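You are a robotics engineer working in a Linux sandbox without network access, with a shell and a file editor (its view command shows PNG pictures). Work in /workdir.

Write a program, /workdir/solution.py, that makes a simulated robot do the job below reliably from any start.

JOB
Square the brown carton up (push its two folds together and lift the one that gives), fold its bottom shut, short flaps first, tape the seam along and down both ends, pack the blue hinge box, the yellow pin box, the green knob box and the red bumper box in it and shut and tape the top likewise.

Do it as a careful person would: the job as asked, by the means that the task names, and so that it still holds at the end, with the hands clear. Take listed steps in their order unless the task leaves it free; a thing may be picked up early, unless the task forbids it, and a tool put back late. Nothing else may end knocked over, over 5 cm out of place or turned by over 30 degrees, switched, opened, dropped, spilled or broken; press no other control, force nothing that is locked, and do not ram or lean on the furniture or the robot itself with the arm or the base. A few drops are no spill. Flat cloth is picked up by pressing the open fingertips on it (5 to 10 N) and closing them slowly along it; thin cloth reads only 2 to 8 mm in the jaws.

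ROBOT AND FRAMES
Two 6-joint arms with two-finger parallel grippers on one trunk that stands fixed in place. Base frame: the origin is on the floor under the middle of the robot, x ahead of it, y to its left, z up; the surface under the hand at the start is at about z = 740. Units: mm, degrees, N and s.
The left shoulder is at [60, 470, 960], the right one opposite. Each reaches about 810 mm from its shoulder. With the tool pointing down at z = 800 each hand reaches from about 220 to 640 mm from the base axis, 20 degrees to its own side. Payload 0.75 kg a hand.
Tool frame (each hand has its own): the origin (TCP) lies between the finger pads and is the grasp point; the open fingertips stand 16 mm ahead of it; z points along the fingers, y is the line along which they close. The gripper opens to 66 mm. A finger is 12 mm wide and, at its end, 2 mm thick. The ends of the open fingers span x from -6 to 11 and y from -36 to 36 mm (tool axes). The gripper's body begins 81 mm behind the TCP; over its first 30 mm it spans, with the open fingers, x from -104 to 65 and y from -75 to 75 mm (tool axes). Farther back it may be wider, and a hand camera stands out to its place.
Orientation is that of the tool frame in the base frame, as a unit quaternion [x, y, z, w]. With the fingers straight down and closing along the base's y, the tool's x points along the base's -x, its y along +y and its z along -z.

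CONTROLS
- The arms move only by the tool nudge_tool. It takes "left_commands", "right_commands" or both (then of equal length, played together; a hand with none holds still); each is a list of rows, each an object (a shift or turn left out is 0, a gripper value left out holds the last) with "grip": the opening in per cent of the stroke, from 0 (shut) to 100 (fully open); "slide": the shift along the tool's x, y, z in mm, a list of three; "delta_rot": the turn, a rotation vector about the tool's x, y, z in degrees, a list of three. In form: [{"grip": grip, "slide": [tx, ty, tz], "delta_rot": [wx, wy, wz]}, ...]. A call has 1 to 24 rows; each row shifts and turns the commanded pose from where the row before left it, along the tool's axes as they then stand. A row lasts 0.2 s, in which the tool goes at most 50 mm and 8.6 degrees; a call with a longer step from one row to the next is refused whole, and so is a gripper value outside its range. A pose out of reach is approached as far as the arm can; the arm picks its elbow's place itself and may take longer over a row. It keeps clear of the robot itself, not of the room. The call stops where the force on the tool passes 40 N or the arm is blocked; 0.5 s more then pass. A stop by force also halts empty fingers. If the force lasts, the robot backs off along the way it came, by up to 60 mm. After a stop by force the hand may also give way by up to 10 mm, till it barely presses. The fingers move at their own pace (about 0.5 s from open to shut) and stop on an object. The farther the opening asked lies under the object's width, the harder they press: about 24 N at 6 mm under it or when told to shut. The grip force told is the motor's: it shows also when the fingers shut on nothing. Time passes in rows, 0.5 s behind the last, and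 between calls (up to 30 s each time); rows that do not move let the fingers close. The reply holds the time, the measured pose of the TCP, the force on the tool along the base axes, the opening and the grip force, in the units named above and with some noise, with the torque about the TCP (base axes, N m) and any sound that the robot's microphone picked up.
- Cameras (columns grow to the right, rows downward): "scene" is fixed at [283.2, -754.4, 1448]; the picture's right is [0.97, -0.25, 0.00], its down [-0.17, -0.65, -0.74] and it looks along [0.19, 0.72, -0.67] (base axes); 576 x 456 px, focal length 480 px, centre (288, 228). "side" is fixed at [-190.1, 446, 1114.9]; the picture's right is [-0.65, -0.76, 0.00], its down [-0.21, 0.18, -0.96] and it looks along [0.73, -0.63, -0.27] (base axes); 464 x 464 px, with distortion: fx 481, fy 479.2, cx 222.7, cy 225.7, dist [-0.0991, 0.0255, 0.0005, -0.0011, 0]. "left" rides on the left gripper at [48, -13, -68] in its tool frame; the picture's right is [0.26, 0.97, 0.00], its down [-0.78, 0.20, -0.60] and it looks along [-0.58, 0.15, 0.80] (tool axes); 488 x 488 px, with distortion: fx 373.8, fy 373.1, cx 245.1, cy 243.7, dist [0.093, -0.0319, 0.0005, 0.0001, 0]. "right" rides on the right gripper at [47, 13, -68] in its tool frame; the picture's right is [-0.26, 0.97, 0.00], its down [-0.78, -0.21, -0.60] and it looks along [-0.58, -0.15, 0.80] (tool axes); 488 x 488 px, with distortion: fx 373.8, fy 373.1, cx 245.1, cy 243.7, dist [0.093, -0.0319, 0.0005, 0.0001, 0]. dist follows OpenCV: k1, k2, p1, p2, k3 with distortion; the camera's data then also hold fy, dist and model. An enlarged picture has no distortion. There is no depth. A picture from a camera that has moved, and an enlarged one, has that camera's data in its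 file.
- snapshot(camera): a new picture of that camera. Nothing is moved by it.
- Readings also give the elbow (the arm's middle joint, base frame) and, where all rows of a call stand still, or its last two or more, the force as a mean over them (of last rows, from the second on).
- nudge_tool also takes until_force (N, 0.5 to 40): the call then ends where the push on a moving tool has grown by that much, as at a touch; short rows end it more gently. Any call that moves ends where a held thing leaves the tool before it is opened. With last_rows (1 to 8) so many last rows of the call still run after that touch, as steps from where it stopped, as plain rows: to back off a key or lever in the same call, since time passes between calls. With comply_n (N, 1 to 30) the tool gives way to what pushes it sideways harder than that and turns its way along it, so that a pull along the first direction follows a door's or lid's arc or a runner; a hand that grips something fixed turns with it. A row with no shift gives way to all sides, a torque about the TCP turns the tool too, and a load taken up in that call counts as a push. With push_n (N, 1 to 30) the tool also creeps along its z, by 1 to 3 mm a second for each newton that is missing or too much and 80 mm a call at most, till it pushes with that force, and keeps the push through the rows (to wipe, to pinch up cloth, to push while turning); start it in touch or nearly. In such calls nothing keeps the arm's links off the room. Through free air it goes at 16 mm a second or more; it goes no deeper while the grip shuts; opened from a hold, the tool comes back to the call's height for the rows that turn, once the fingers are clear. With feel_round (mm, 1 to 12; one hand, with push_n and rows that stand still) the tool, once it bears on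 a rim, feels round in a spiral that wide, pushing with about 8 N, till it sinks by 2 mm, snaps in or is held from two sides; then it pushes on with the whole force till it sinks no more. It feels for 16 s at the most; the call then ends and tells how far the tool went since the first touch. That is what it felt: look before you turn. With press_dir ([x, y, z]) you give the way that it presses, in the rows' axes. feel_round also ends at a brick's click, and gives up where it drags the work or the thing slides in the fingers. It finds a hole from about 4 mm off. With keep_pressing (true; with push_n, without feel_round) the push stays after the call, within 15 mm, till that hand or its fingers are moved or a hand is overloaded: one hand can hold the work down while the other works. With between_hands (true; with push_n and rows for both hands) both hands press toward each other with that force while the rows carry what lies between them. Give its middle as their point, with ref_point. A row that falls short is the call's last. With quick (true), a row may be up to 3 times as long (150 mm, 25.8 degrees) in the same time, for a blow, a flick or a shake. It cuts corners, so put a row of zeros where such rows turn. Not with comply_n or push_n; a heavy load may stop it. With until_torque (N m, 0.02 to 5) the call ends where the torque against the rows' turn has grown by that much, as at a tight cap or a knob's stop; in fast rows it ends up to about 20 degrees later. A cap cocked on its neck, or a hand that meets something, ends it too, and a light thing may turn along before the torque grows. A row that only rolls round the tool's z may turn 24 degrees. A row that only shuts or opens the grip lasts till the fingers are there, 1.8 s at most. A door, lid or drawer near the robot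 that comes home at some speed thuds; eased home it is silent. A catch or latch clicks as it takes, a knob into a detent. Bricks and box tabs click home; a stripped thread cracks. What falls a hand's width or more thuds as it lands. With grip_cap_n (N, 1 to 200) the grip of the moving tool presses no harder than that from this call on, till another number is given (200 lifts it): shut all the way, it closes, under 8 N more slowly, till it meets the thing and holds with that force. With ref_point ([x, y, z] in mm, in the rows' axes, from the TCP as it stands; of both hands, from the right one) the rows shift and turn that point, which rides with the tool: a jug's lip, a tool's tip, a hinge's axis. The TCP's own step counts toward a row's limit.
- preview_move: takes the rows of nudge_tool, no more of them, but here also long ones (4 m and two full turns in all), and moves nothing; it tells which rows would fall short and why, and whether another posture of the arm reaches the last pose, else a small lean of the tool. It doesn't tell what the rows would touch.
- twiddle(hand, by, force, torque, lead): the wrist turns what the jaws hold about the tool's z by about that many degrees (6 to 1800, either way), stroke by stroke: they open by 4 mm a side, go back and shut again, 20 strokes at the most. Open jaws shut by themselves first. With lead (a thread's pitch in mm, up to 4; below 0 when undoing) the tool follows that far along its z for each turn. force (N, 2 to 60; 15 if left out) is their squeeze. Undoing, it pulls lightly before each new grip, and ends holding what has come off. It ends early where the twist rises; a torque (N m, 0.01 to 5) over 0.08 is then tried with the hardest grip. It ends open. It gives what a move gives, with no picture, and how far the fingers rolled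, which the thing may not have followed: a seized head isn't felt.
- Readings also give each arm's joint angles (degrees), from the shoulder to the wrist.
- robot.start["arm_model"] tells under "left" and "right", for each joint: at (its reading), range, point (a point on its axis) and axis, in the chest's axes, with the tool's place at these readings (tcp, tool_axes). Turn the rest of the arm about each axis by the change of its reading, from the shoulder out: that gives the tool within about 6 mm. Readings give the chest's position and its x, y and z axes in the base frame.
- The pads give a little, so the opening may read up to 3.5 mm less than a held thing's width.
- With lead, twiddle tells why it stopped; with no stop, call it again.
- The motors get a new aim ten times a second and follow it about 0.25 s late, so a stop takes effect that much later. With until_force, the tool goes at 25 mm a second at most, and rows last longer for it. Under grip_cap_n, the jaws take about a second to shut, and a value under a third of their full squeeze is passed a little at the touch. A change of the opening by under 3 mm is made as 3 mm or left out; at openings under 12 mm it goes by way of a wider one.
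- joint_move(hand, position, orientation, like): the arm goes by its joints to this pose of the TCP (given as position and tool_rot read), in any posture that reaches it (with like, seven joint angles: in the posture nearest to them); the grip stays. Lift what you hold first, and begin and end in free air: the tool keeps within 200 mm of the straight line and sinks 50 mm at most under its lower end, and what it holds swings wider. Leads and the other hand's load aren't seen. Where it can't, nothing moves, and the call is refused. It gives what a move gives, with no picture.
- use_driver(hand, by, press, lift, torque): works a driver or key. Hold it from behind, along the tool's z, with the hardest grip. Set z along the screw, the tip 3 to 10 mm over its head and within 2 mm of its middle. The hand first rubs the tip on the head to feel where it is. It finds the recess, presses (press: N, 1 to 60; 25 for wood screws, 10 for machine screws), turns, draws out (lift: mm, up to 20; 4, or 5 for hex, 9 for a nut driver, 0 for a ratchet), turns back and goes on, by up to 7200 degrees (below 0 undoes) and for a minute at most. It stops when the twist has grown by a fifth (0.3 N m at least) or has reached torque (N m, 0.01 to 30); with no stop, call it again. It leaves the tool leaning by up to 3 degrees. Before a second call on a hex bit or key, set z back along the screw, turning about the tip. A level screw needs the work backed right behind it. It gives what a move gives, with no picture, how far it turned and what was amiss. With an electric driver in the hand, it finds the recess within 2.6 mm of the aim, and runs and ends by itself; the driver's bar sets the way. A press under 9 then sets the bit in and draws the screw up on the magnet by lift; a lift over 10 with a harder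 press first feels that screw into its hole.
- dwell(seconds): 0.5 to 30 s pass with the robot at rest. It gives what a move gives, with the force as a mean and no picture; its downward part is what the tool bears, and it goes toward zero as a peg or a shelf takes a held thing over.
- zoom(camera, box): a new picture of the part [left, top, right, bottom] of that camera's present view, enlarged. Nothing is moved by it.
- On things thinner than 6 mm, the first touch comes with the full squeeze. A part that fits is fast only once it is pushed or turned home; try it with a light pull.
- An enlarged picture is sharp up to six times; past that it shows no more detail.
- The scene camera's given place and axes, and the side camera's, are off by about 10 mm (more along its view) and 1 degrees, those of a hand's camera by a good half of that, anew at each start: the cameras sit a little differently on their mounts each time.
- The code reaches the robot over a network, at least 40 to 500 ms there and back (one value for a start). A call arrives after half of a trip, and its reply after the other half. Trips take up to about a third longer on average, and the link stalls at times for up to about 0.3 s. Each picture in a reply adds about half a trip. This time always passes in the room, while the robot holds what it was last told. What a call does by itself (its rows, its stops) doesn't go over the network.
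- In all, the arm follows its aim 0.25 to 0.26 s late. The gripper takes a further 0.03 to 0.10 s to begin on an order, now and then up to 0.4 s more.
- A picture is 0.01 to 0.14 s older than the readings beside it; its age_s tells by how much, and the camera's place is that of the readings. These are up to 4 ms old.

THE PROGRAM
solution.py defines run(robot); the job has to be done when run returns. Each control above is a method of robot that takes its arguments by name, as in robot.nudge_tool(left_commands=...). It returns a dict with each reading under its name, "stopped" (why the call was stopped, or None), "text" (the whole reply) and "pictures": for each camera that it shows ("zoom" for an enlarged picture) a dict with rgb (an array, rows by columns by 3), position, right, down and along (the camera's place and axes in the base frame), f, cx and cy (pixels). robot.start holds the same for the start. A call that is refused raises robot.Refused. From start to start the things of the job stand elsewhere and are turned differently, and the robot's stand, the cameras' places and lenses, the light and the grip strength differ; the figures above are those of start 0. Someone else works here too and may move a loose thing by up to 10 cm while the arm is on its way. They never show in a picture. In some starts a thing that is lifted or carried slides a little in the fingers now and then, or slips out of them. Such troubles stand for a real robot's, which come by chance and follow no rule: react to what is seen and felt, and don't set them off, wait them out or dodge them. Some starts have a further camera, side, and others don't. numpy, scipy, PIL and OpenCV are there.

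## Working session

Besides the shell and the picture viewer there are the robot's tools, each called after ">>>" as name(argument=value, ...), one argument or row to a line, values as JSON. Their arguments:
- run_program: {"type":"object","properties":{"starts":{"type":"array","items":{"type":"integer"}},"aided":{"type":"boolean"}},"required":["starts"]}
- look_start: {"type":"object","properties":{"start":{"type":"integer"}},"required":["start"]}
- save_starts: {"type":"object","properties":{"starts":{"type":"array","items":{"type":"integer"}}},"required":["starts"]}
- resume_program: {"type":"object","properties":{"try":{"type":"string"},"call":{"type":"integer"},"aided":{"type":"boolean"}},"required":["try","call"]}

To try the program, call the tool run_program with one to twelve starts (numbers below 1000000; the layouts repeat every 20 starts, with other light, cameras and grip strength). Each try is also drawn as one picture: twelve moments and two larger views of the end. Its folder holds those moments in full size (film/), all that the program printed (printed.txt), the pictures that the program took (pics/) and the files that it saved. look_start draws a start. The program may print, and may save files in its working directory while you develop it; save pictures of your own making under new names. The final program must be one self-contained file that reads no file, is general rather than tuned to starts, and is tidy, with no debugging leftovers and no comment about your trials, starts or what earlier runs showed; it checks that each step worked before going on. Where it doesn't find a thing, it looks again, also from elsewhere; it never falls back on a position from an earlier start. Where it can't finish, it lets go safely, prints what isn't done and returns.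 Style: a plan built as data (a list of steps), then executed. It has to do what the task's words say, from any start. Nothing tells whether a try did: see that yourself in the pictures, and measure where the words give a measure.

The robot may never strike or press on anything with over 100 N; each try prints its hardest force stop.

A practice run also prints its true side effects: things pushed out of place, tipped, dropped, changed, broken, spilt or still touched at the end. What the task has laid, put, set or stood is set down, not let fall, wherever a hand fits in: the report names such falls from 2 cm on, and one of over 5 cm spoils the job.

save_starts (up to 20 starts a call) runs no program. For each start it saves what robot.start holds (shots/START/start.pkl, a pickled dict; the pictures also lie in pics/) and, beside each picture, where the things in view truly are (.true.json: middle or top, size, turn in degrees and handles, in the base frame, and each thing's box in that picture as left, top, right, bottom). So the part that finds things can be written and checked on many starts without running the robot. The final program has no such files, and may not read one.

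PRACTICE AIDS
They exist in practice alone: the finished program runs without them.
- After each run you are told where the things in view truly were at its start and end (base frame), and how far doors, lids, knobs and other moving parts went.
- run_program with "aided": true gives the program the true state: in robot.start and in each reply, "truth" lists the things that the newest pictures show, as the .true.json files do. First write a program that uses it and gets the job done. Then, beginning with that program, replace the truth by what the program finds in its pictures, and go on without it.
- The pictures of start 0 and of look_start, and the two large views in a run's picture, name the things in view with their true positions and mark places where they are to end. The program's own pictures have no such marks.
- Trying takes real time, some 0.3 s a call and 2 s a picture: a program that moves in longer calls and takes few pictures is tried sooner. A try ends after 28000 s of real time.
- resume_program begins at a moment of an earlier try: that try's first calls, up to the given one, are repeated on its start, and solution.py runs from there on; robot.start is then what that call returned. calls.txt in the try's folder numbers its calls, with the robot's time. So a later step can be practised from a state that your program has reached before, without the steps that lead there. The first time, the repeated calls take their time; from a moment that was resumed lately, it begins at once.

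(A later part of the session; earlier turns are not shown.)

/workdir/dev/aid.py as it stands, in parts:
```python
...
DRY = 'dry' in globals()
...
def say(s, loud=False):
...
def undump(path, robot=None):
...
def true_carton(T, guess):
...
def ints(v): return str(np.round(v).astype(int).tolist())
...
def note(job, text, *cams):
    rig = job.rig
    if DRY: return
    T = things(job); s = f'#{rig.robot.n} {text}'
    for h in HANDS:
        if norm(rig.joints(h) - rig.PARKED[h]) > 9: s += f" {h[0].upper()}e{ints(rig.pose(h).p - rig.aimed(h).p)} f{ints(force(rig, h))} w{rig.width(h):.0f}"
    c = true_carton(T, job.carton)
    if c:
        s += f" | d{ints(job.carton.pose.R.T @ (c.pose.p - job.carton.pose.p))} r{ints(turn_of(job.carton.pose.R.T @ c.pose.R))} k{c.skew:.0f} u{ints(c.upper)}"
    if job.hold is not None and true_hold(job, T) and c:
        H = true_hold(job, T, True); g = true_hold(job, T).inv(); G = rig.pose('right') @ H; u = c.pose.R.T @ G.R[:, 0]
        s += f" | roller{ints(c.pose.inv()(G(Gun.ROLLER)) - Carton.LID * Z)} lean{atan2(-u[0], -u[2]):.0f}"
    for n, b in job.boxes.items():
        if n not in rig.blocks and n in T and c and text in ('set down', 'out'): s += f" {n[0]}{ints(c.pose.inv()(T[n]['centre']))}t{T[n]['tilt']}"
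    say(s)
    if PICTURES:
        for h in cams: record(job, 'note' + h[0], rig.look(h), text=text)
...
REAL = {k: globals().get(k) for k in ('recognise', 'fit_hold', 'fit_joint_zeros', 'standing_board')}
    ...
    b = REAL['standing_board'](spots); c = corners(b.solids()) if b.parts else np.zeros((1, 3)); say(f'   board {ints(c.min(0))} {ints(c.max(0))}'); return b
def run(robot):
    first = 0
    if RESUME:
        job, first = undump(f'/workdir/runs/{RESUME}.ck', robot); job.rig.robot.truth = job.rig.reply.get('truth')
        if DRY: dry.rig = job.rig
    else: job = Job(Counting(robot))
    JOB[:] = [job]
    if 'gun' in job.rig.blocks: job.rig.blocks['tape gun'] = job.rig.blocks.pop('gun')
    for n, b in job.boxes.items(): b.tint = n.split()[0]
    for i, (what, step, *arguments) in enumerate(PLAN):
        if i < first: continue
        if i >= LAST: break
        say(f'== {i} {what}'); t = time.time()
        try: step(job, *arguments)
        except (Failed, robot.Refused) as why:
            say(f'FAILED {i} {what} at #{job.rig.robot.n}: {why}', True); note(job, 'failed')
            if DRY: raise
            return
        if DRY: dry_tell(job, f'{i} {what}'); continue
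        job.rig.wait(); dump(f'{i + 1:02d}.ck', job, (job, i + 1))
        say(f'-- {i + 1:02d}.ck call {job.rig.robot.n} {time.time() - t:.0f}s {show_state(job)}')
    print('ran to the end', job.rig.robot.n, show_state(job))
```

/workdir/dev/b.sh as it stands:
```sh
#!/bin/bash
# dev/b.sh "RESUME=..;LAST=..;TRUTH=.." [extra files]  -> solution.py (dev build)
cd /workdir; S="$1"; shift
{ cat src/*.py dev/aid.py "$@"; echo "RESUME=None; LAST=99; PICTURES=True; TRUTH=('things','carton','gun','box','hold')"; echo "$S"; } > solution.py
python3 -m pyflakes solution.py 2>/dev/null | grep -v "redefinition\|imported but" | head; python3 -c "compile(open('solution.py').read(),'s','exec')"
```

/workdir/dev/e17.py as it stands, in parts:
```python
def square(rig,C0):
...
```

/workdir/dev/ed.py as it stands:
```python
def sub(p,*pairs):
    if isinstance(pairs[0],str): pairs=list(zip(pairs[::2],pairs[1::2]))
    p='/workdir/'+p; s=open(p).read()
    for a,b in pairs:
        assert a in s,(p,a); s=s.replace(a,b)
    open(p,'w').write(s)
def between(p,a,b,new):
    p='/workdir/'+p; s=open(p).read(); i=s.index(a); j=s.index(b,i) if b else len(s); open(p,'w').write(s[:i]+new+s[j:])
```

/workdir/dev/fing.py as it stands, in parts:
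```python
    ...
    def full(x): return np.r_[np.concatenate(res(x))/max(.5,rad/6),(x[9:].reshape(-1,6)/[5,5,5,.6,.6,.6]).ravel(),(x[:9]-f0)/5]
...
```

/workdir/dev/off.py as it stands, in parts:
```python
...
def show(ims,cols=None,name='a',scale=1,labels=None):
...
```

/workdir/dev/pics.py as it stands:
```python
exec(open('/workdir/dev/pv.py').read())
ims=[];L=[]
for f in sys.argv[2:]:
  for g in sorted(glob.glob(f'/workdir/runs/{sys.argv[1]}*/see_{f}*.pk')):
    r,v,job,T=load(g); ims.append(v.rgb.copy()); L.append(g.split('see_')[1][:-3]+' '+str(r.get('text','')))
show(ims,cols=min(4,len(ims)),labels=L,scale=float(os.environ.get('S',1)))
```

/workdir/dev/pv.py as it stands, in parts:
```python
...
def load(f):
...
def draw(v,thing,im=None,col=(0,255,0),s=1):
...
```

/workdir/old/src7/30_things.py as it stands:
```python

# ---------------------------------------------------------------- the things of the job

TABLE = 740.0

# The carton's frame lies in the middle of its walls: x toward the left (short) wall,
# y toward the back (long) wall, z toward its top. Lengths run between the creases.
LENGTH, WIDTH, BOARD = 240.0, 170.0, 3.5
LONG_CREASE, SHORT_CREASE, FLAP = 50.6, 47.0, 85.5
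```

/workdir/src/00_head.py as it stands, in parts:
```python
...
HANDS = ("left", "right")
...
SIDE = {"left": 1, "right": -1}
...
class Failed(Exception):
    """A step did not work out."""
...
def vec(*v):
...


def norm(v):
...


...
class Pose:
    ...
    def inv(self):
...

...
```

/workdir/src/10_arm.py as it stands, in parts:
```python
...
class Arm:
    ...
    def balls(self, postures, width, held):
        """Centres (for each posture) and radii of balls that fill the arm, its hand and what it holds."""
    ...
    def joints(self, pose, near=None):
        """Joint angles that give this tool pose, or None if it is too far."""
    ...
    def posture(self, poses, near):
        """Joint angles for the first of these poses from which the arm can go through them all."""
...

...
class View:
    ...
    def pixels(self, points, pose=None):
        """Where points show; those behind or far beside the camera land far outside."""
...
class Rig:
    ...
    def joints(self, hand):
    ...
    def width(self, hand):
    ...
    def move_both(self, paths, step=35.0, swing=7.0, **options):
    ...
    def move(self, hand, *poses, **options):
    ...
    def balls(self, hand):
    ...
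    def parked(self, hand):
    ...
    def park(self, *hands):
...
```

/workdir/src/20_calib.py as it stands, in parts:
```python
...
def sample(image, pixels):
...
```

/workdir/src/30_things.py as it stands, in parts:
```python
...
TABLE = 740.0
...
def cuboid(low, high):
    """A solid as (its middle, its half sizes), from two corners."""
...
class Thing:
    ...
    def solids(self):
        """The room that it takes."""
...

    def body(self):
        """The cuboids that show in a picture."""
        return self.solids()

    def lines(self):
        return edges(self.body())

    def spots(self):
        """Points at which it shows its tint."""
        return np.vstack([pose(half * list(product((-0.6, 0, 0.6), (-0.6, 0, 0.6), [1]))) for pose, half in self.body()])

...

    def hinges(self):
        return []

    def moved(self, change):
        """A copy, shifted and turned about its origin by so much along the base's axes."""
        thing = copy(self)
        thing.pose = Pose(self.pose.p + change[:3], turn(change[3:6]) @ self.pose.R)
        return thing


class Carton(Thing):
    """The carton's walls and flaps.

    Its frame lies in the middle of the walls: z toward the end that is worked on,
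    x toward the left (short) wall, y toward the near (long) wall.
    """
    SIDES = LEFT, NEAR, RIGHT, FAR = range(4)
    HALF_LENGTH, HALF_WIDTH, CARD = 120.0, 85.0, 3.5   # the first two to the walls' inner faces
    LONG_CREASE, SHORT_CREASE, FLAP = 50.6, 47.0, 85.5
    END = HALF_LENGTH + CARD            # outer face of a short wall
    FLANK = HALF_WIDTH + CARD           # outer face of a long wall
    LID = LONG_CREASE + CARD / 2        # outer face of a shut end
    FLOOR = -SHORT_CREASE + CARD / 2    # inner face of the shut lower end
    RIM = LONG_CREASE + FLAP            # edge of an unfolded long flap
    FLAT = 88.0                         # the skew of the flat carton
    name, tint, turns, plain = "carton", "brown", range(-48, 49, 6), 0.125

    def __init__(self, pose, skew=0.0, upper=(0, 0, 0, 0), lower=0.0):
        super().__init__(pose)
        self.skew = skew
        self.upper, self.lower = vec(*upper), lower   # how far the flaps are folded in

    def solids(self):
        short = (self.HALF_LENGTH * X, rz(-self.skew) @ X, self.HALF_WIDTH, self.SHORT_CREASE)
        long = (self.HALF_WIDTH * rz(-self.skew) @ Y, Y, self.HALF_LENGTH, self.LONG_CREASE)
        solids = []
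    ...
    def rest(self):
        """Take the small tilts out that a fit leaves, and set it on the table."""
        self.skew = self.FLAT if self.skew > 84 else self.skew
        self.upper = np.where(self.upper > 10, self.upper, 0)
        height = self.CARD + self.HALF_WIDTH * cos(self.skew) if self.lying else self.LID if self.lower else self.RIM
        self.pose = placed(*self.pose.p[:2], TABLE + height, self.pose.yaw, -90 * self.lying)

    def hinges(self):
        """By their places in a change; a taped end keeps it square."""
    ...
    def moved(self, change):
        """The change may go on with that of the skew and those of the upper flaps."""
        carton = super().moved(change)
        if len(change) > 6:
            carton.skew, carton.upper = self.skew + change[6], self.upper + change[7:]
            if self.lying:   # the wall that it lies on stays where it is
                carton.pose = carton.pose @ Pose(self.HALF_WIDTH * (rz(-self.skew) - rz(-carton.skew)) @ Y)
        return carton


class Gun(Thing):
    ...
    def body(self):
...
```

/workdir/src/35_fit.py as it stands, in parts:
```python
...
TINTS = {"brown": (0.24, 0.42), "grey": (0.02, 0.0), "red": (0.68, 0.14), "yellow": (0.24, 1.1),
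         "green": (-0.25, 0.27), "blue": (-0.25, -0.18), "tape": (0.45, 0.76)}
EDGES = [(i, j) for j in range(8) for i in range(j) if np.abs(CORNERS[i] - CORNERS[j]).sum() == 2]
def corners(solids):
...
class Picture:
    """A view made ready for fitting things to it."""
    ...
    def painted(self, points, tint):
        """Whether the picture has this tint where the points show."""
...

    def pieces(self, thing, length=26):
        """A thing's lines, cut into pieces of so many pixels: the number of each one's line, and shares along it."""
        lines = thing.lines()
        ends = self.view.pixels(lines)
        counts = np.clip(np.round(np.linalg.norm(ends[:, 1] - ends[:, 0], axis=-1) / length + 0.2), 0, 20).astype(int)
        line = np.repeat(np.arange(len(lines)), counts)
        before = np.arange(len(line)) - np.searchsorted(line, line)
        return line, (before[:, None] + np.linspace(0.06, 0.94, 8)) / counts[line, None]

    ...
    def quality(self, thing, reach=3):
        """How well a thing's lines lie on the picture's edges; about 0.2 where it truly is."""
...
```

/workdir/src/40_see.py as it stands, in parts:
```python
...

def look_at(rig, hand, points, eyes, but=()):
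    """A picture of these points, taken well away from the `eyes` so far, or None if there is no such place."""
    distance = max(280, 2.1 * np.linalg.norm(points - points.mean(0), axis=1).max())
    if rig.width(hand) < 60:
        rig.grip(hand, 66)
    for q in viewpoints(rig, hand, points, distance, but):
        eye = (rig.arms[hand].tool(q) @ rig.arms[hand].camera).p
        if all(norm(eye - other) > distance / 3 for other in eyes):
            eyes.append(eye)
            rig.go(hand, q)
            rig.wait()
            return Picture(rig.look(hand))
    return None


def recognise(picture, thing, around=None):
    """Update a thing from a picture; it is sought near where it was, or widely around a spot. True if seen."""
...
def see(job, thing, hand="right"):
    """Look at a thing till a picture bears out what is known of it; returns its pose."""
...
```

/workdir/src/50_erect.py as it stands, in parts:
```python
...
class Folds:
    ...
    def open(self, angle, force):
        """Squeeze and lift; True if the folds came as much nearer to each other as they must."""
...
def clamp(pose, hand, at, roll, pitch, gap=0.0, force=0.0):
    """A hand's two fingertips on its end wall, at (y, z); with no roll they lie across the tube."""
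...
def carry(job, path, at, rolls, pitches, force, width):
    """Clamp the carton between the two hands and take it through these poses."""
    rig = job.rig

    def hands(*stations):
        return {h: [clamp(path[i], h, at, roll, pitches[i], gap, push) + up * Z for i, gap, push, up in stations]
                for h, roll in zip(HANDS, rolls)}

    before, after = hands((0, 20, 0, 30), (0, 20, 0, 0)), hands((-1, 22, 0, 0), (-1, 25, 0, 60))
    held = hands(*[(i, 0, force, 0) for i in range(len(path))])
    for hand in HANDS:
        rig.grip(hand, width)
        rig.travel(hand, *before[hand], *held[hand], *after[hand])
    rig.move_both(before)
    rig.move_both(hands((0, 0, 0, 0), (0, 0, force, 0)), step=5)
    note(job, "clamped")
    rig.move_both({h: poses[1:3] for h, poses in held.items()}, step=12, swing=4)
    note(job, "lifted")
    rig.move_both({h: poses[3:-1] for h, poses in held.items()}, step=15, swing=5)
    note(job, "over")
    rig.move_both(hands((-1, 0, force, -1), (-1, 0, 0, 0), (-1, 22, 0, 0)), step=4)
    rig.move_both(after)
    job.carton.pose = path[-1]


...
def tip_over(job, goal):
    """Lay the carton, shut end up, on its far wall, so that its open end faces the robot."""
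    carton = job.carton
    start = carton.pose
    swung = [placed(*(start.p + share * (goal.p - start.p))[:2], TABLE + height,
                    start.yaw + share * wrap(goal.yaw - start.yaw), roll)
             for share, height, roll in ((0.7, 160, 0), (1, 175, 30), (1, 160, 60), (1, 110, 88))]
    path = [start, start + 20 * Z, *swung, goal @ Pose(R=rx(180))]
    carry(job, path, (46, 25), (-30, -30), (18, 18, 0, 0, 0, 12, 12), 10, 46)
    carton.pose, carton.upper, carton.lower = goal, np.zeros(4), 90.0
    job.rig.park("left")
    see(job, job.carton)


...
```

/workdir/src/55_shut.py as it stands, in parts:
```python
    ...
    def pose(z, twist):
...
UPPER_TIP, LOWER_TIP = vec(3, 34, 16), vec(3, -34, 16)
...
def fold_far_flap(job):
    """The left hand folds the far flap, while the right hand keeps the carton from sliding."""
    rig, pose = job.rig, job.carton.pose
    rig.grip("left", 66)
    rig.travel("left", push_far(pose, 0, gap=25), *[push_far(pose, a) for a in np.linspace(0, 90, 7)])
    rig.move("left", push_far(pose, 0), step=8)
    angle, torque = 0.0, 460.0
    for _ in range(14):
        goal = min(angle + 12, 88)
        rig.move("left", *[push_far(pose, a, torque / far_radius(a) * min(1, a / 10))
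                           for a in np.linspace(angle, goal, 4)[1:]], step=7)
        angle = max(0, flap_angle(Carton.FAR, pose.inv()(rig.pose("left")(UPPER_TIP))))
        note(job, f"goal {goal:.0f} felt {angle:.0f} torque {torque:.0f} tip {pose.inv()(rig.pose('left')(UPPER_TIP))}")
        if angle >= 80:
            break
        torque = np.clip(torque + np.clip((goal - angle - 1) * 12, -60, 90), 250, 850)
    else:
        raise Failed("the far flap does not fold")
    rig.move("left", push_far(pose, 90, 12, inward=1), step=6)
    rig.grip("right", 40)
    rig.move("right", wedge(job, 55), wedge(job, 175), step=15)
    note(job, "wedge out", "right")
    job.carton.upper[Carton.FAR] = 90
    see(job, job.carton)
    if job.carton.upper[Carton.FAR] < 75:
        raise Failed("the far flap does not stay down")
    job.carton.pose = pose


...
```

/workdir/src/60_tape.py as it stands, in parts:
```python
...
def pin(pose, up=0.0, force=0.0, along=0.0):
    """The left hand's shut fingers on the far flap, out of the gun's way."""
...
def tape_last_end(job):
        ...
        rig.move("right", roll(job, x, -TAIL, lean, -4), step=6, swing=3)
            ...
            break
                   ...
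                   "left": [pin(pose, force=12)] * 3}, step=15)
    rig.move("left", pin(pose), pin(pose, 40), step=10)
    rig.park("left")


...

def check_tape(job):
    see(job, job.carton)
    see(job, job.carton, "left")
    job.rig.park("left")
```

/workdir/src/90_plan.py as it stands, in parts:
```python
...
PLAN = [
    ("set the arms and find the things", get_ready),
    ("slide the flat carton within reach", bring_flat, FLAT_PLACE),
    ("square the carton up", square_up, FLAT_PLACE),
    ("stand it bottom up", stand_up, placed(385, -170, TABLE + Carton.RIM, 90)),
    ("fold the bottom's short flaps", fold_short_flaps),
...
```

View /workdir/tmp/a.png

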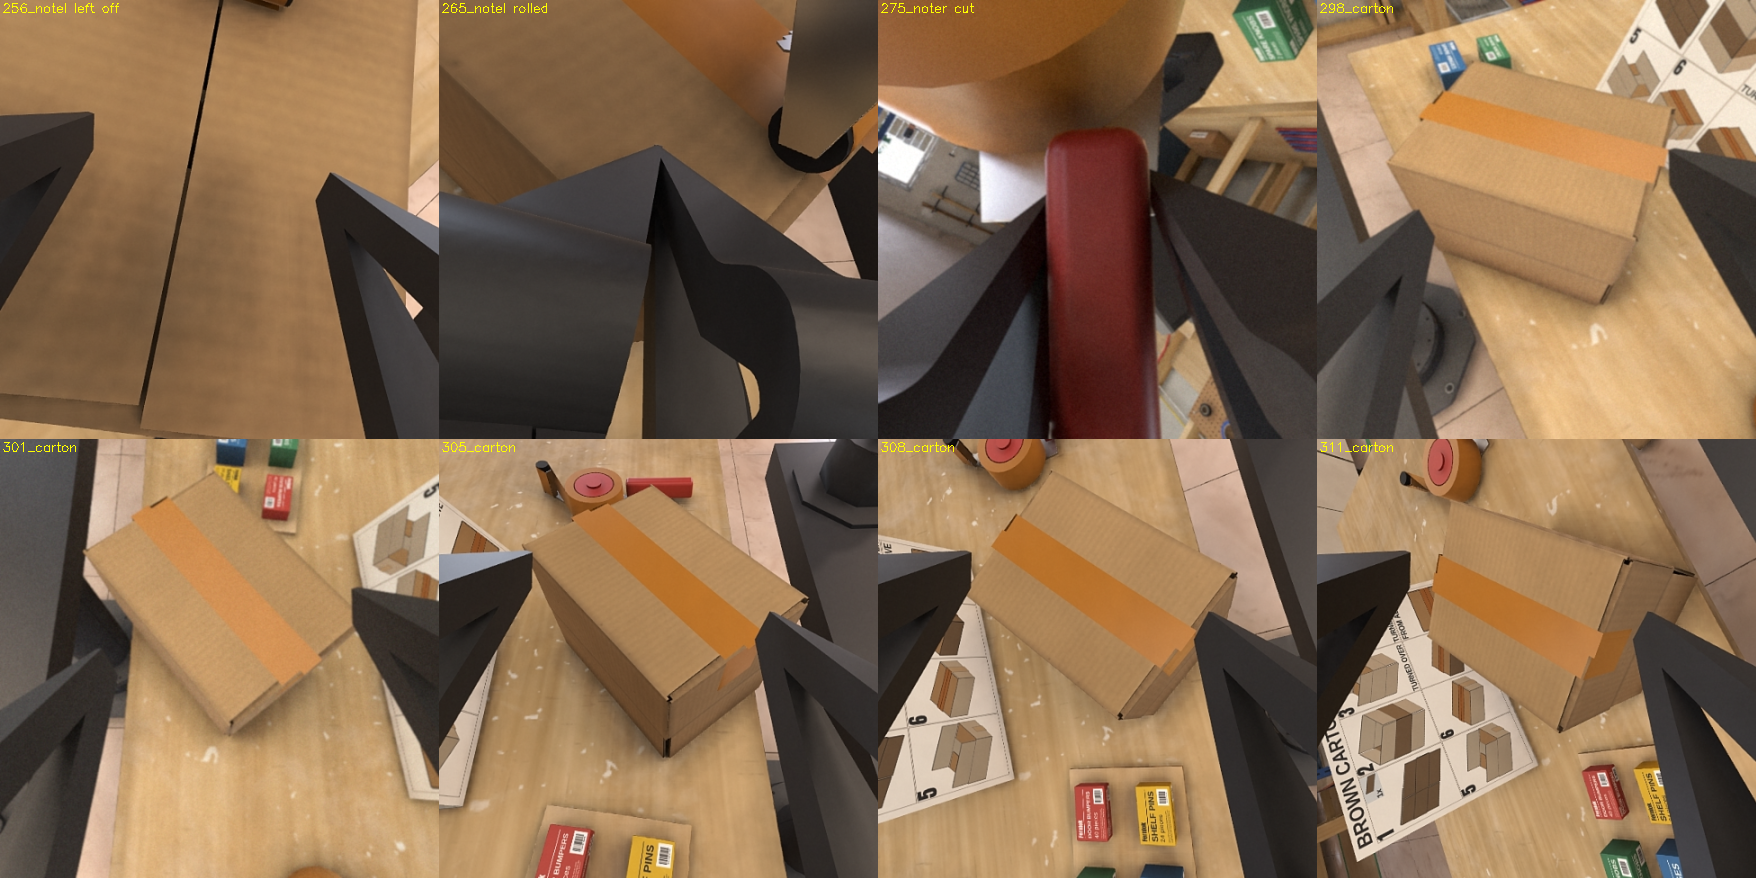

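```bash
cd /workdir; python3 - <<'EOF'
exec(open('/workdir/dev/ed.py').read())
between('src/30_things.py','    def hinges(self):\n        """By their','    def moved(self, change):\n        """The change may','''    def hinges(self):
        """Those that are free to spring, by their places in a change; folded flaps keep it square."""
        if not self.upper.any():
            return [] if self.lower else [6]
        covered = self.upper[[self.NEAR, self.FAR]].max() == 90
        return [7 + side for side in self.SIDES if self.upper[side] not in (0, 90) and (side % 2 or not covered)]

    def bent(self, hinge):
        now = np.r_[self.skew, self.upper][hinge - 6]
        angles = range(-30, 90, 2) if hinge == 6 else np.clip(now + np.arange(-30, 31, 3), 2, 88)
        return [self.moved((angle - now) * (np.arange(11) == hinge)) for angle in angles]

    def spread(self):
        flaps = [4 if hinge in self.hinges() else 1e-3 for hinge in range(7, 11)]
        return np.r_[super().spread(), 0.6 if self.skew > 80 else 2, flaps]

''')
sub('src/30_things.py','''        self.upper = np.where(self.upper > 10, self.upper, 0)
''','','''            carton.skew, carton.upper = self.skew + change[6], self.upper + change[7:]
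''','''            carton.skew = self.skew + change[6]
            carton.upper = np.where(self.upper % 90, np.clip(self.upper + change[7:], 1, 89), self.upper)
''','''        flaps = [4 if hinge in self.hinges() else 1e-3 for hinge in range(7, 11)]
        return np.r_[super().spread(), 0.6 if self.skew > 80 else 2, flaps]''','''        return np.r_[super().spread(), 0.6 if self.skew > 80 else 2, 4, 4, 4, 4]''',
'''        covered = self.upper[[self.NEAR, self.FAR]].max() == 90
        return [7 + side for side in self.SIDES if self.upper[side] not in (0, 90) and (side % 2 or not covered)]''',
'''        return [7 + side for side in self.SIDES if self.upper[side] % 90]''',
"# how far the flaps are folded in","# how far the flaps are folded in; 90 where they are held flat")
sub('src/55_shut.py','''    job.carton.upper[Carton.FAR] = 90
    see(job, job.carton)
    if job.carton.upper[Carton.FAR] < 75:
        raise Failed("the far flap does not stay down")
    job.carton.pose = pose
''','''    job.carton.upper[Carton.FAR] = 90
    see(job, job.carton)
    job.carton.pose = pose
''','''    see(job, job.carton)
    if carton.upper[[Carton.NEAR, Carton.FAR]].min() < 80:
        raise Failed("the long flaps do not lie flat")''','''    see(job, job.carton)
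    if max(carton.pose.inv()(rig.pose("left")([UPPER_TIP, LOWER_TIP]))[:, 2]) > Carton.LID + 14:
        raise Failed("the long flaps do not lie flat")''')
between('src/60_tape.py','def check_tape(',None,'''def check_tape(job):
    """Look at both ends; the tape has to show along the seam and down each of them."""
    carton = job.carton
    for hand in ("right", "left"):
        end = SIDE[hand] * vec(Carton.END - 0.7, 0, 0)
        seam = [vec(share * end[0], 0, Carton.LID) for share in np.linspace(0, 0.9, 8)]
        tail = [end + (Carton.LID - depth) * Z for depth in (12, 18, 24, 30)]
        eyes = []
        for _ in range(3):
            picture = look_at(job.rig, hand, carton.pose(seam[5:] + tail), eyes)
            if picture and recognise(picture, carton):
                shown = [picture.painted(carton.pose(part), "tape").mean() for part in (seam, tail)]
                note(job, f"tape shown {shown}")
                if min(shown) > 0.7:
                    break
        else:
            raise Failed(f"the tape does not show at the {hand} end")
    job.rig.park("left")
''')
EOF
cat > tmp/t1.py <<'EOF'
exec(open('/workdir/dev/pv.py').read())
for f in sorted(glob.glob('/workdir/runs/083*/see_*carton.pk')):
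    r,v,job,T=load(f); c=job.carton; c.upper=np.full(4,90.); P=Picture(v); ok=REAL['recognise'](P,c); tc=true_carton(T,c)
    seam=[vec(x,0,Carton.LID) for x in np.linspace(-110,110,12)]
    print(f[-14:],ok,'%.2f'%P.quality(c),c.pose.p-tc.pose.p,c.skew,P.painted(c.pose(seam),'tape').astype(int),*[P.painted(c.pose([vec(s*123,0,Carton.LID-d) for d in range(6,60,6)]),'tape').astype(int) for s in(1,-1)])
    u=v.pixels(c.pose([vec(0,0,Carton.LID),vec(0,50,Carton.LID),vec(123,0,Carton.LID-22),vec(123,50,Carton.LID-22)])).round().astype(int); print('   ',[ (round(float(P.colours[y,x,1]/2),2),round(float(P.colours[y,x,2]),2)) for x,y in u])
EOF
python3 tmp/t1.py
```

```text
_298_carton.pk True 0.12 [-0.6 -2.  -0.2] 2.0982419963138876 [0 0 0 0 0 0 1 1 1 1 1 1] [1 1 1 1 0 0 0 0 0] [0 0 0 0 0 0 0 0 0]
    [(0.37, 0.58), (0.24, 0.36), (0.41, 0.72), (0.22, 0.35)]
_301_carton.pk True 0.11 [-20.3 -19.5  -0.2] 1.5870910372754339 [0 0 0 0 0 0 0 0 0 0 0 0] [0 0 0 0 0 0 0 0 0] [0 0 0 0 0 0 0 0 0]
    [(0.28, 0.4), (0.24, 0.36), (0.23, 0.35), (0.23, 0.35)]
_305_carton.pk True 0.14 [-2.1 -1.7 -0.1] 1.8510231338840017 [1 1 1 1 1 1 1 1 1 1 1 1] [0 0 0 0 0 0 0 0 0] [0 1 1 1 1 1 1 0 0]
    [(0.44, 0.82), (0.24, 0.35), (0.35, 0.39), (0.09, 0.04)]
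_308_carton.pk True 0.16 [15.7 13.7 -0.2] 2.1047310264133188 [0 0 0 0 0 0 0 0 0 0 0 0] [0 0 0 0 0 0 0 0 0] [0 0 0 0 0 0 0 0 0]
    [(0.34, 0.51), (0.24, 0.36), (0.33, 0.46), (0.29, 0.35)]
_311_carton.pk True 0.13 [-3.6 -2.1 -0.2] 1.8230808462312862 [1 1 1 1 1 1 1 1 1 1 0 0] [0 1 1 1 1 1 1 1 1] [1 1 1 1 1 1 1 1 1]
    [(0.44, 0.77), (0.24, 0.35), (0.42, 0.67), (0.24, 0.31)]
```

```bash
cd /workdir; python3 - <<'EOF'
exec(open('/workdir/dev/ed.py').read())
sub('src/30_things.py','''    def spots(self):
        return np.array([pose.p for pose, _ in self.solids()])
''','''    def body(self):
        strip, half = cuboid((-self.HALF_LENGTH, -24, self.LID), (self.HALF_LENGTH, 24, self.LID + 2))
        return self.solids() + [(self.pose @ strip, half)] * self.taped

    def spots(self):
        return np.array([pose(vec(0.6 * half[0], 0, -0.4 * half[2])) for pose, half in self.solids()])
''','''range(-48, 49, 6), 0.125
''','''range(-48, 49, 6), 0.125
    taped = False                       # its upper end
''')
sub('src/60_tape.py','''    rig.move("left", pin(pose), pin(pose, 40), step=10)
''','''    rig.move("left", pin(pose), pin(pose, 40), step=10)
    carton.taped = True
''')
sub('src/50_erect.py','carton.pose, carton.upper, carton.lower = goal, np.zeros(4), 90.0','carton.pose, carton.upper, carton.lower, carton.taped = goal, np.zeros(4), 90.0, False')
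EOF
cat > tmp/t1.py <<'EOF'
exec(open('/workdir/dev/pv.py').read())
ims=[]
for f in sorted(glob.glob('/workdir/runs/083*/see_*carton.pk')):
    r,v,job,T=load(f); c=job.carton; c.upper=np.full(4,90.); c.taped=True; P=Picture(v); ok=REAL['recognise'](P,c); tc=true_carton(T,c)
    seam=[vec(x,0,Carton.LID) for x in np.linspace(-110,110,12)]
    print(f[-14:],ok,'%.2f'%P.quality(c),c.pose.p-tc.pose.p,'%.1f'%c.skew,P.painted(c.pose(seam),'tape').astype(int),*[P.painted(c.pose([vec(s*123,0,Carton.LID-d) for d in range(6,60,6)]),'tape').astype(int) for s in(1,-1)])
    ims.append(draw(v,c,s=1.3))
show(ims[::2],cols=3)
EOF
python3 tmp/t1.py
```

```text
_298_carton.pk True 0.21 [-3.1 -4.3 -0.2] 1.8 [0 0 0 0 0 0 1 1 1 1 1 1] [1 1 1 0 0 0 0 0 0] [0 0 0 0 0 0 0 0 0]
_301_carton.pk True 0.19 [-2.1 -4.6 -0.2] 1.8 [0 0 0 0 0 0 0 0 0 0 0 0] [0 0 0 0 0 0 0 0 0] [0 0 0 0 0 0 0 0 0]
_305_carton.pk True 0.17 [-2.2 -1.9 -0.1] 2.0 [1 1 1 1 1 1 1 1 1 1 1 1] [0 0 0 0 0 0 0 0 0] [0 1 1 1 1 1 1 0 0]
_308_carton.pk True 0.26 [-2.2 -1.7 -0.2] 2.0 [1 1 1 1 1 1 1 1 1 1 1 0] [0 0 0 0 0 0 0 0 0] [1 1 1 1 1 1 1 1 1]
_311_carton.pk True 0.20 [-3.4 -2.1 -0.2] 1.8 [1 1 1 1 1 1 1 1 1 1 0 0] [0 1 1 1 1 1 1 1 1] [1 1 1 1 1 1 1 1 1]
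```

View /workdir/tmp/a.png

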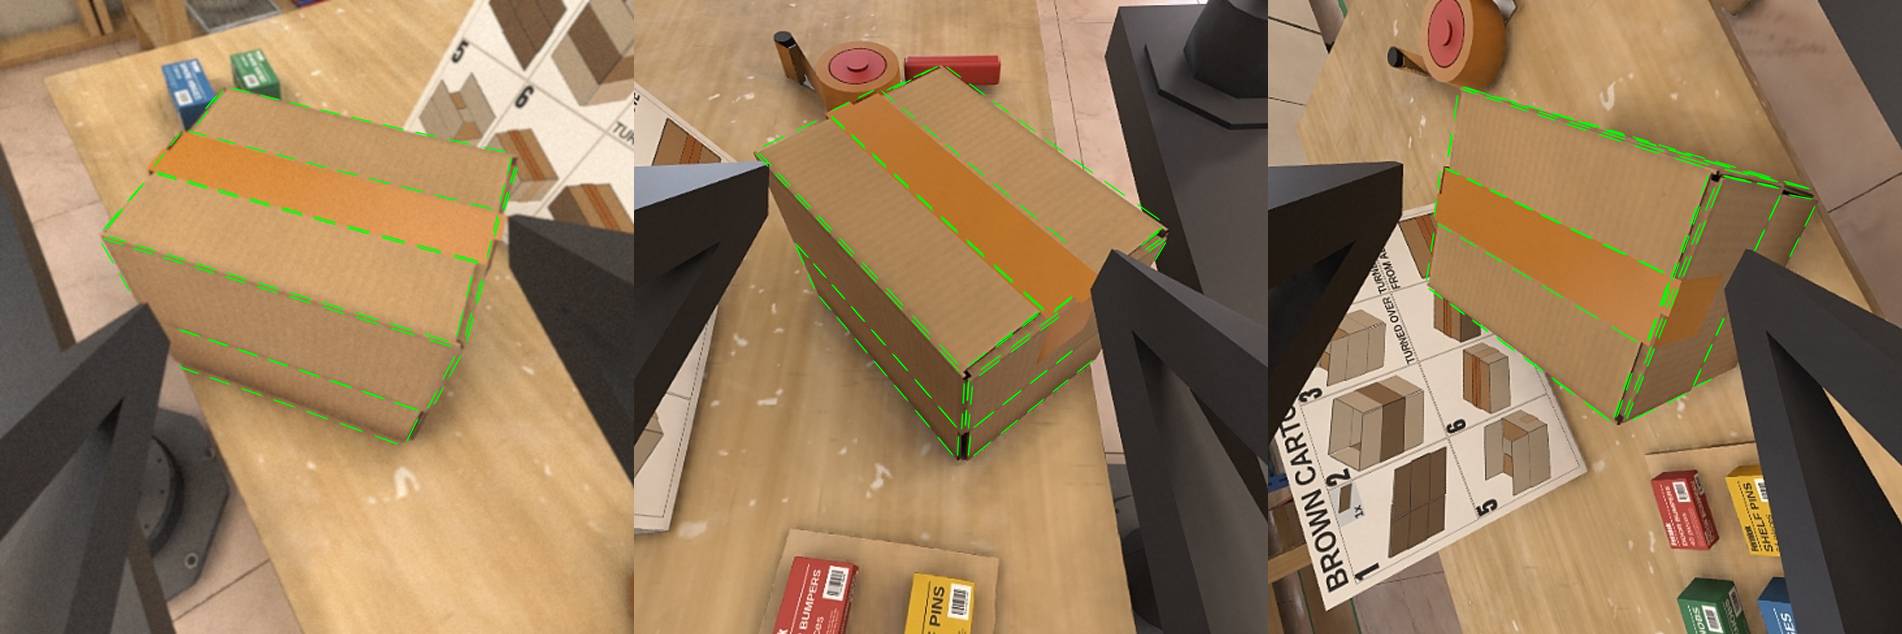

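```bash
cd /workdir; python3 - <<'EOF'
exec(open('/workdir/dev/ed.py').read())
sub('src/35_fit.py',''', "blue": (-0.25, -0.18), "tape": (0.45, 0.76)}''',''', "blue": (-0.25, -0.18)}''','''    def pieces(self''','''    def redness(self, points):
        return sample(self.colours[..., 1], self.view.pixels(points))

    def pieces(self''')
between('src/60_tape.py','def check_tape(',None,'''def tape_shows(picture, carton, points):
    """Whether most of these points of the seam's line are redder than the card on both sides."""
    middle, *sides = [picture.redness(carton.pose(points + y * Y)) for y in (0, 40, -40)]
    return (middle > np.max(sides, 0) + 0.08).mean() > 0.7


def check_tape(job):
    """Look at both ends; the tape has to show along the seam and down each of them."""
    carton = job.carton
    for hand in ("right", "left"):
        end = SIDE[hand] * (Carton.END - 0.7)
        seam = np.linspace((0, 0, Carton.LID), (0.9 * end, 0, Carton.LID), 8)
        tail = np.linspace((end, 0, Carton.LID - 12), (end, 0, Carton.LID - 32), 5)
        eyes = []
        for _ in range(3):
            picture = look_at(job.rig, hand, carton.pose(np.vstack([seam[::2], tail])), eyes, distance=380)
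            if picture and recognise(picture, carton) and all(tape_shows(picture, carton, p) for p in (seam, tail)):
                break
        else:
            raise Failed(f"the tape does not show at the {hand} end")
    job.rig.park("left")
''')
sub('src/40_see.py','eyes, but=()):','eyes, but=(), distance=280):','max(280, 2.1','max(distance, 2.1')
sub('dev/aid.py','''def run(robot):''','''_tape_shows = tape_shows
def tape_shows(picture, carton, points):
    if DRY: return True
    ok = _tape_shows(picture, carton, points); m, *s = [picture.redness(carton.pose(points + y * Y)) for y in (0, 40, -40)]
    say(f'   tape {ok} {ints(100 * (m - np.max(s, 0)))}'); return ok
def run(robot):''',"    for n, b in job.boxes.items(): b.tint = n.split()[0]\n","    exec(globals().get('PATCH', ''))\n")
EOF
dev/b.sh "RESUME='083_start5/14';LAST=22;PATCH='job.carton.taped=True;job.carton.upper[:]=90'"
```

```text
(no output)
```

>>> resume_program(
  try="083_start5",
  call=295,
  aided=true,
)

```text
start 5: the program ran to its end; ended at 734 s after 96 calls; force stops 1, the hardest at 40 N; side effects: spares board is still touched; picture: runs/084_start5/film.png
truly, at the start (base frame, mm): brown carton middle [431.0, -179.0, 742.0], turned -107.0 degrees; blue hinge box middle [412.0, 192.0, 769.0], turned -97.0 degrees; brown carton inside top [388.0, -166.0, 828.0], turned -107.0 degrees; yellow pin box middle [397.0, 78.0, 764.0], turned -97.0 degrees; green knob box middle [502.0, 181.0, 769.0], turned -97.0 degrees; red bumper box middle [487.0, 66.0, 761.0], turned -97.0 degrees; brown carton left bottom flap middle [356.0, -119.0, 749.0], turned to 0.0 degrees (shut 90.0, open 0.0); brown carton front bottom flap middle [341.0, -151.0, 742.0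], turned to 0.0 degrees (shut 90.0, open 0.0); spares board middle [450.0, 132.0, 744.0], turned -97.0 degrees; brown carton left wall middle [441.0, -146.0, 749.0], turned to 2.0 degrees (shut 90.0, open 0.0); brown carton back bottom flap middle [291.0, -314.0, 752.0], turned to 0.0 degrees (shut 90.0, open 0.0); brown carton back wall middle [381.0, -342.0, 752.0], turned to 178.0 degrees (shut 90.0, open 0.0); brown carton left top flap middle [527.0, -173.0, 749.0], turned to 0.0 degrees (shut 90.0, open 0.0); brown carton right bottom flap middle [284.0, -348.0, 745.0], turned to -0.0 degrees (shut 90.0, open 0.0); brown carton front top flap middle [521.0, -207.0, 742.0], turned to 0.0 degrees (shut 90.0, open 0.0); brown carton right wall middle [370.0, -375.0, 745.0], turned to 2.0 degrees (shut 90.0, open 0.0)
truly, at the end (base frame, mm): brown carton middle [465.0, -139.0, 792.0], turned -50.0 degrees; blue hinge box middle [411.0, -160.0, 766.0], turned -50.0 degrees; yellow pin box middle [433.0, 134.0, 764.0], turned -97.0 degrees; green knob box middle [502.0, 180.0, 769.0], turned -97.0 degrees; red bumper box middle [487.0, 66.0, 761.0], turned -97.0 degrees; spares board middle [450.0, 132.0, 744.0], turned -97.0 degrees; brown carton front top flap middle [465.0, -139.0, 886.0], turned to -0.3 degrees (shut 90.0, open 0.0); brown carton back top flap middle [337.0, -256.0, 886.0], turned to 1.1 degrees (shut 90.0, open 0.0); brown carton left top flap middle [322.0, -105.0, 882.0], turned to 0.0 degrees (shut 90.0, open 0.0); brown carton right top flap middle [480.0, -291.0, 882.0], turned to -0.0 degrees (shut 90.0, open 0.0); brown carton left wall middle [322.0, -105.0, 792.0], turned to 88.0 degrees (shut 90.0, open 0.0); brown carton left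 bottom flap middle [351.0, -137.0, 746.0], turned to 89.9 degrees (shut 90.0, open 0.0); brown carton back wall middle [337.0, -256.0, 792.0], turned to 92.0 degrees (shut 90.0, open 0.0); brown carton front bottom flap middle [432.0, -167.0, 742.0], turned to 90.1 degrees (shut 90.0, open 0.0); brown carton right wall middle [480.0, -291.0, 792.0], turned to 88.0 degrees (shut 90.0, open 0.0); brown carton back bottom flap middle [370.0, -228.0, 742.0], turned to 90.2 degrees (shut 90.0, open 0.0)
truly, parts that move: brown carton left bottom flap turns from 90 (shut) to 0 (open) degrees: 0 at the start, 0 to 90 on the way, 89.9 at the end; brown carton front bottom flap turns from 90 (shut) to 0 (open) degrees: 0 at the start, 0 to 90.3 on the way, 90.1 at the end; brown carton left wall turns from 90 (shut) to 0 (open) degrees: 2 at the start, 2 to 88 on the way, 88 at the end; brown carton back bottom flap turns from 90 (shut) to 0 (open) degrees: 0 at the start, 0 to 90.3 on the way, 90.2 at the end; brown carton back wall turns from 90 (shut) to 0 (open) degrees: 178 at the start, 92 to 178 on the way, 92 at the end; brown carton left top flap turns from 90 (shut) to 0 (open) degrees: 0 at the start, 0 to 0 on the way, 0 at the end; brown carton right bottom flap turns from 90 (shut) to 0 (open) degrees: -0 at the start, -0 to 90 on the way, 89.9 at the end; brown carton front top flap turns from 90 (shut) to 0 (open) degrees: 0 at the start, -2 to 3.4 on the way, -0.3 at the end
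   #315 STOPPED: stopped in row 7 (right hand): the force on the tool passed its limit at 40 N (the readings are from after the stop); the commanded pose is now the measured one
FAILED 20 fetch the yellow pin box at #391: the hand has missed the yellow pin box
```

```bash
cd /workdir; cat $(ls -d runs/*/|tail -1)notes.txt
```

```text
== 14 check the bottom's tape
#298 saw carton True q0.22 at[387,-194,876] 130 moved[-2,-1] 0 err[-3,-3,0] -0.0 k2/2 u[90,90,90,90]/[90,90,90,90]
   tape True [30,31,29,31,24,26,19,23]
   tape True [39,38,36,37,38]
#302 saw carton True q0.27 at[387,-192,876] 130 moved[0,2] -0 err[-3,-1,0] -0.4 k2/2 u[90,90,90,90]/[90,90,90,90]
   tape True [36,37,38,38,39,38,39,40]
   tape True [39,39,41,39,37]
-- 15.ck call 304 19s [389,-192,876] yaw130 k2 u[90,90,90,90]
== 15 lay the carton on its side
#312 clamped Le[-4,0,2] f[3,-7,-2] w46 Re[2,0,6] f[-3,0,-2] w46 | d[-1,-2,0] r[0,0,1] k2 u[90,90,90,90]
#313 lifted Le[0,1,1] f[-2,3,4] w46 Re[1,-3,6] f[-1,1,-1] w46 | d[-46,-7,15] r[11,-2,-18] k2 u[90,90,90,90]
#314 over Le[-1,2,3] f[-1,2,-2] w46 Re[7,3,39] f[-2,-1,-22] w42 | d[-66,-18,-44] r[92,-24,-22] k2 u[90,90,90,90]
   #315 STOPPED: stopped in row 7 (right hand): the force on the tool passed its limit at 40 N (the readings are from after the stop); the commanded pose is now the measured one
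#321 saw carton True q0.18 at[428,-241,828] 100 moved[-12,-11] -5 err[-2,-4,0] -0.4 k-2/-2 u[0,0,0,0]/[0,0,0,2]
-- 16.ck call 322 49s [430,-237,828] yaw100 k-2 u[0,0,0,2]
== 16 stand it on its bottom
#327 pinched Re[2,0,1] f[-1,0,-9] w3 | d[4,-5,3] r[7,0,0] k-2 u[0,1,0,-2]
#335 saw carton True q0.18 at[400,-201,792] 130 moved[6,2] -0 err[-1,-3,0] -0.3 k-2/-2 u[0,0,0,0]/[0,1,0,0]
-- 17.ck call 336 35s [401,-198,792] yaw130 k-2 u[0,1,0,0]
== 17 bring the carton into place
-- 18.ck call 337 1s [401,-198,792] yaw130 k-2 u[0,1,0,0]
== 18 fetch the blue hinge box
#341 saw blue True q0.19 at[413,190,749] -98 moved[1,-2] -1 err[1,-2,0] -1.0
#348 over the box Le[0,0,0] f[2,-1,-10] w66 Re[-4,0,3] f[0,-3,-14] w66 | d[2,-3,0] r[0,0,0] k-2 u[0,1,0,0]
#353 set down Le[1,0,2] f[2,-4,-14] w49 Re[-4,0,4] f[0,-3,-14] w66 | d[2,-3,0] r[0,0,0] k-2 u[0,1,0,0] b[222,-62,-30]t1
-- 19.ck call 358 34s [401,-198,792] yaw130 k-2 u[0,1,0,0]
== 19 pack the blue hinge box
#361 saw blue True q0.20 at[305,10,740] 130 moved[0,0] 0 err[-1,-2,0] 0.2
#366 over the box Re[1,-1,-1] f[-3,-2,10] w66 | d[2,-3,0] r[0,0,0] k-2 u[0,0,0,0]
#373 set down Re[6,-2,2] f[-6,-2,13] w49 | d[2,-3,0] r[0,0,0] k-2 u[0,0,0,0] b[25,-32,-17]t15
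#376 out Re[2,-1,1] f[-4,-2,9] w58 | d[2,-3,0] r[0,0,0] k-2 u[0,0,0,0] b[22,-32,-26]t3
-- 20.ck call 378 33s [401,-198,792] yaw130 k-2 u[0,1,0,0]
== 20 fetch the yellow pin box
#381 saw yellow True q0.17 at[398,75,740] -97 moved[1,-3] 0 err[1,-3,-9] 0.2
#388 over the box Le[0,0,-1] f[2,-1,-7] w63 Re[2,0,5] f[-3,-1,6] w58 | d[2,-3,0] r[0,0,1] k-2 u[0,1,0,0]
FAILED 20 fetch the yellow pin box at #391: the hand has missed the yellow pin box
#391 failed Le[0,0,-2] f[0,1,-7] w0 Re[2,0,6] f[-3,0,6] w58 | d[2,-3,0] r[0,0,1] k-2 u[0,1,0,0]
```

```bash
cd /workdir; ls runs/084_start5 runs/084_start5/film; sed -n 308,318p runs/084_start5/calls.txt | cut -c1-150; S=0.8 python3 dev/pics.py 084 321 341 349 354 361 367 381 389
```

```text
runs/084_start5:
15.ck
16.ck
17.ck
18.ck
19.ck
20.ck
calls.txt
film
film.png
notes.txt
pics
printed.txt
see_298_carton.pk
see_302_carton.pk
see_321_carton.pk
see_335_carton.pk
see_341_blue.pk
see_349_notel.pk
see_354_notel.pk
see_361_blue.pk
see_367_noter.pk
see_374_noter.pk
see_377_noter.pk
see_381_yellow.pk
see_389_notel.pk
solution.py

runs/084_start5/film:
00_445s.png
01_470s.png
02_495s.png
03_522s.png
04_550s.png
05_583s.png
06_583s.png
07_615s.png
08_649s.png
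09_684s.png
10_721s.png
11_734s.png
308 586.5 s nudge_tool
309 592.0 s nudge_tool
310 595.5 s nudge_tool
311 596.6 s nudge_tool
312 598.5 s nudge_tool
313 601.2 s nudge_tool
314 605.9 s nudge_tool
315 608.0 s nudge_tool
316 609.5 s nudge_tool
317 615.0 s nudge_tool
318 616.0 s nudge_tool
```

View /workdir/tmp/a.png

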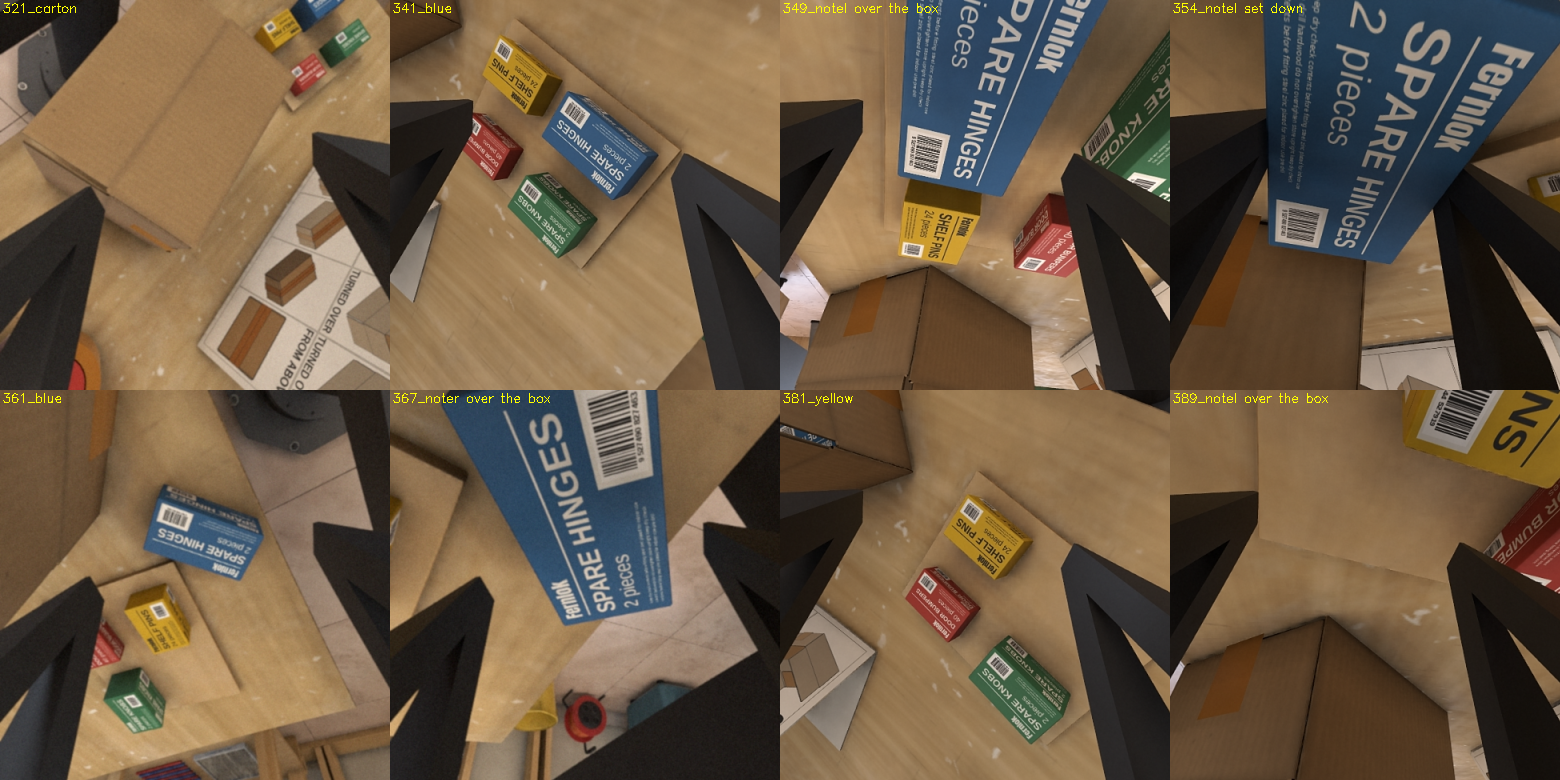

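```bash
cd /workdir; cat > tmp/t2.py <<'EOF'
exec(open('/workdir/dev/pv.py').read())
job,_=undump('/workdir/runs/084_start5/15.ck'); rig=job.rig
def carry(job,path,at,rolls,pitches,force,width):
    for h,roll in zip(HANDS,rolls):
        poses=[clamp(p,h,at,roll,pi,0,force) for p,pi in zip(path,pitches)]
        q=rig.arms[h].posture(poses,rig.joints(h))
        for p in poses:
            q=rig.arms[h].joints(p,q); c,r=rig.arms[h].balls(q,width,[]); c=c[0]
            out=[]
            for n,t in rig.blocks.items():
                if n=='carton': continue
                g=[]
                for pose,half in t.solids():
                    b=np.abs(pose.inv()(c))-half; g.append(np.linalg.norm(np.maximum(b,0),axis=-1)+np.minimum(b.max(-1),0)-r)
                if g and np.min(g)<40: out.append(f'{n}:{np.min(g):.0f}@{np.min(g,0).argmin()}')
            print(h,p.p.round(),q.round(),'toolx',p.R[:,0].round(2),out)
    raise SystemExit
print(job.gun.pose.p)
tip_over(job,PLAN[15][2])
EOF
python3 tmp/t2.py
```

```text
[ 471.3 -564.3  769. ]
left [ 261. -115.  904.] [-83.  39.  92. -67. -44.  77.] toolx [ 0.2  0.5 -0.8] ['stand:19@11']
left [ 261. -115.  924.] [-83.  37.  92. -70. -43.  81.] toolx [ 0.2  0.5 -0.8] ['stand:37@11']
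left [ 327. -108.  928.] [-64.  40.  99.   5. -49.  27.] toolx [ 0.5  0.2 -0.9] []
left [ 377. -102.  963.] [-55.  39.  91.  29. -44. -22.] toolx [ 0.  0. -1.] []
left [404. -95. 955.] [-52.  41.  88.  34. -45. -55.] toolx [-0.5 -0.1 -0.9] []
left [428. -89. 898.] [ -46.   50.   78.   58.  -48. -101.] toolx [-0.9 -0.  -0.5] []
left [429. -88. 875.] [ -46.   53.   77.   57.  -50. -100.] toolx [-0.9 -0.  -0.5] []
right [ 439. -330.  904.] [  -3.   41.   87.   56.  104. -169.] toolx [ 0.6  0.1 -0.8] []
right [ 439. -330.  924.] [  -3.   39.   87.   57.  106. -167.] toolx [ 0.6  0.1 -0.8] []
right [ 433. -366.  928.] [ -10.   42.   93.   66.  112. -170.] toolx [ 0.5  0.2 -0.9] []
right [ 450. -372.  963.] [ -12.   37.   95.   71.  110. -135.] toolx [ 0.  0. -1.] []
right [ 476. -365.  955.] [ -11.   42.   88.   73.  110. -102.] toolx [-0.5 -0.1 -0.9] []
right [ 500. -358.  898.] [ -7.  55.  69.  65. 113. -72.] toolx [-0.8 -0.4 -0.5] ['leaflet:30@13']
right [ 501. -358.  875.] [ -7.  58.  67.  65. 112. -71.] toolx [-0.8 -0.4 -0.5] ['leaflet:19@13']
```

```bash
cd /workdir; python3 - <<'EOF'
exec(open('/workdir/dev/ed.py').read())
sub('dev/aid.py','''    if job.hold is not None and true_hold''','''    if c and text.startswith('tips'):
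        s += ''.join(f" {h[0]}{ints(c.pose.inv()(rig.pose(h)([vec(3, k * (rig.width(h) / 2 + 1), 16) for k in (1, -1)])))}" for h in HANDS if not rig.parked(h)) + f' low{corners(c.solids())[:, 2].min() - TABLE:.0f}'
    if job.hold is not None and true_hold''')
sub('src/50_erect.py','''    note(job, "clamped")
    rig.move_both({h: poses[1:3] for h, poses in held.items()}, step=12, swing=4)
    note(job, "lifted")
    rig.move_both({h: poses[3:-1] for h, poses in held.items()}, step=15, swing=5)
    note(job, "over")
''','''    note(job, "tips clamped")
    for i in range(1, len(path) - 1):
        rig.move_both({h: [poses[i]] for h, poses in held.items()}, step=12, swing=4)
        note(job, f"tips {i}")
''')
EOF
dev/b.sh "RESUME='084_start5/15';LAST=16"
```

```text
(no output)
```

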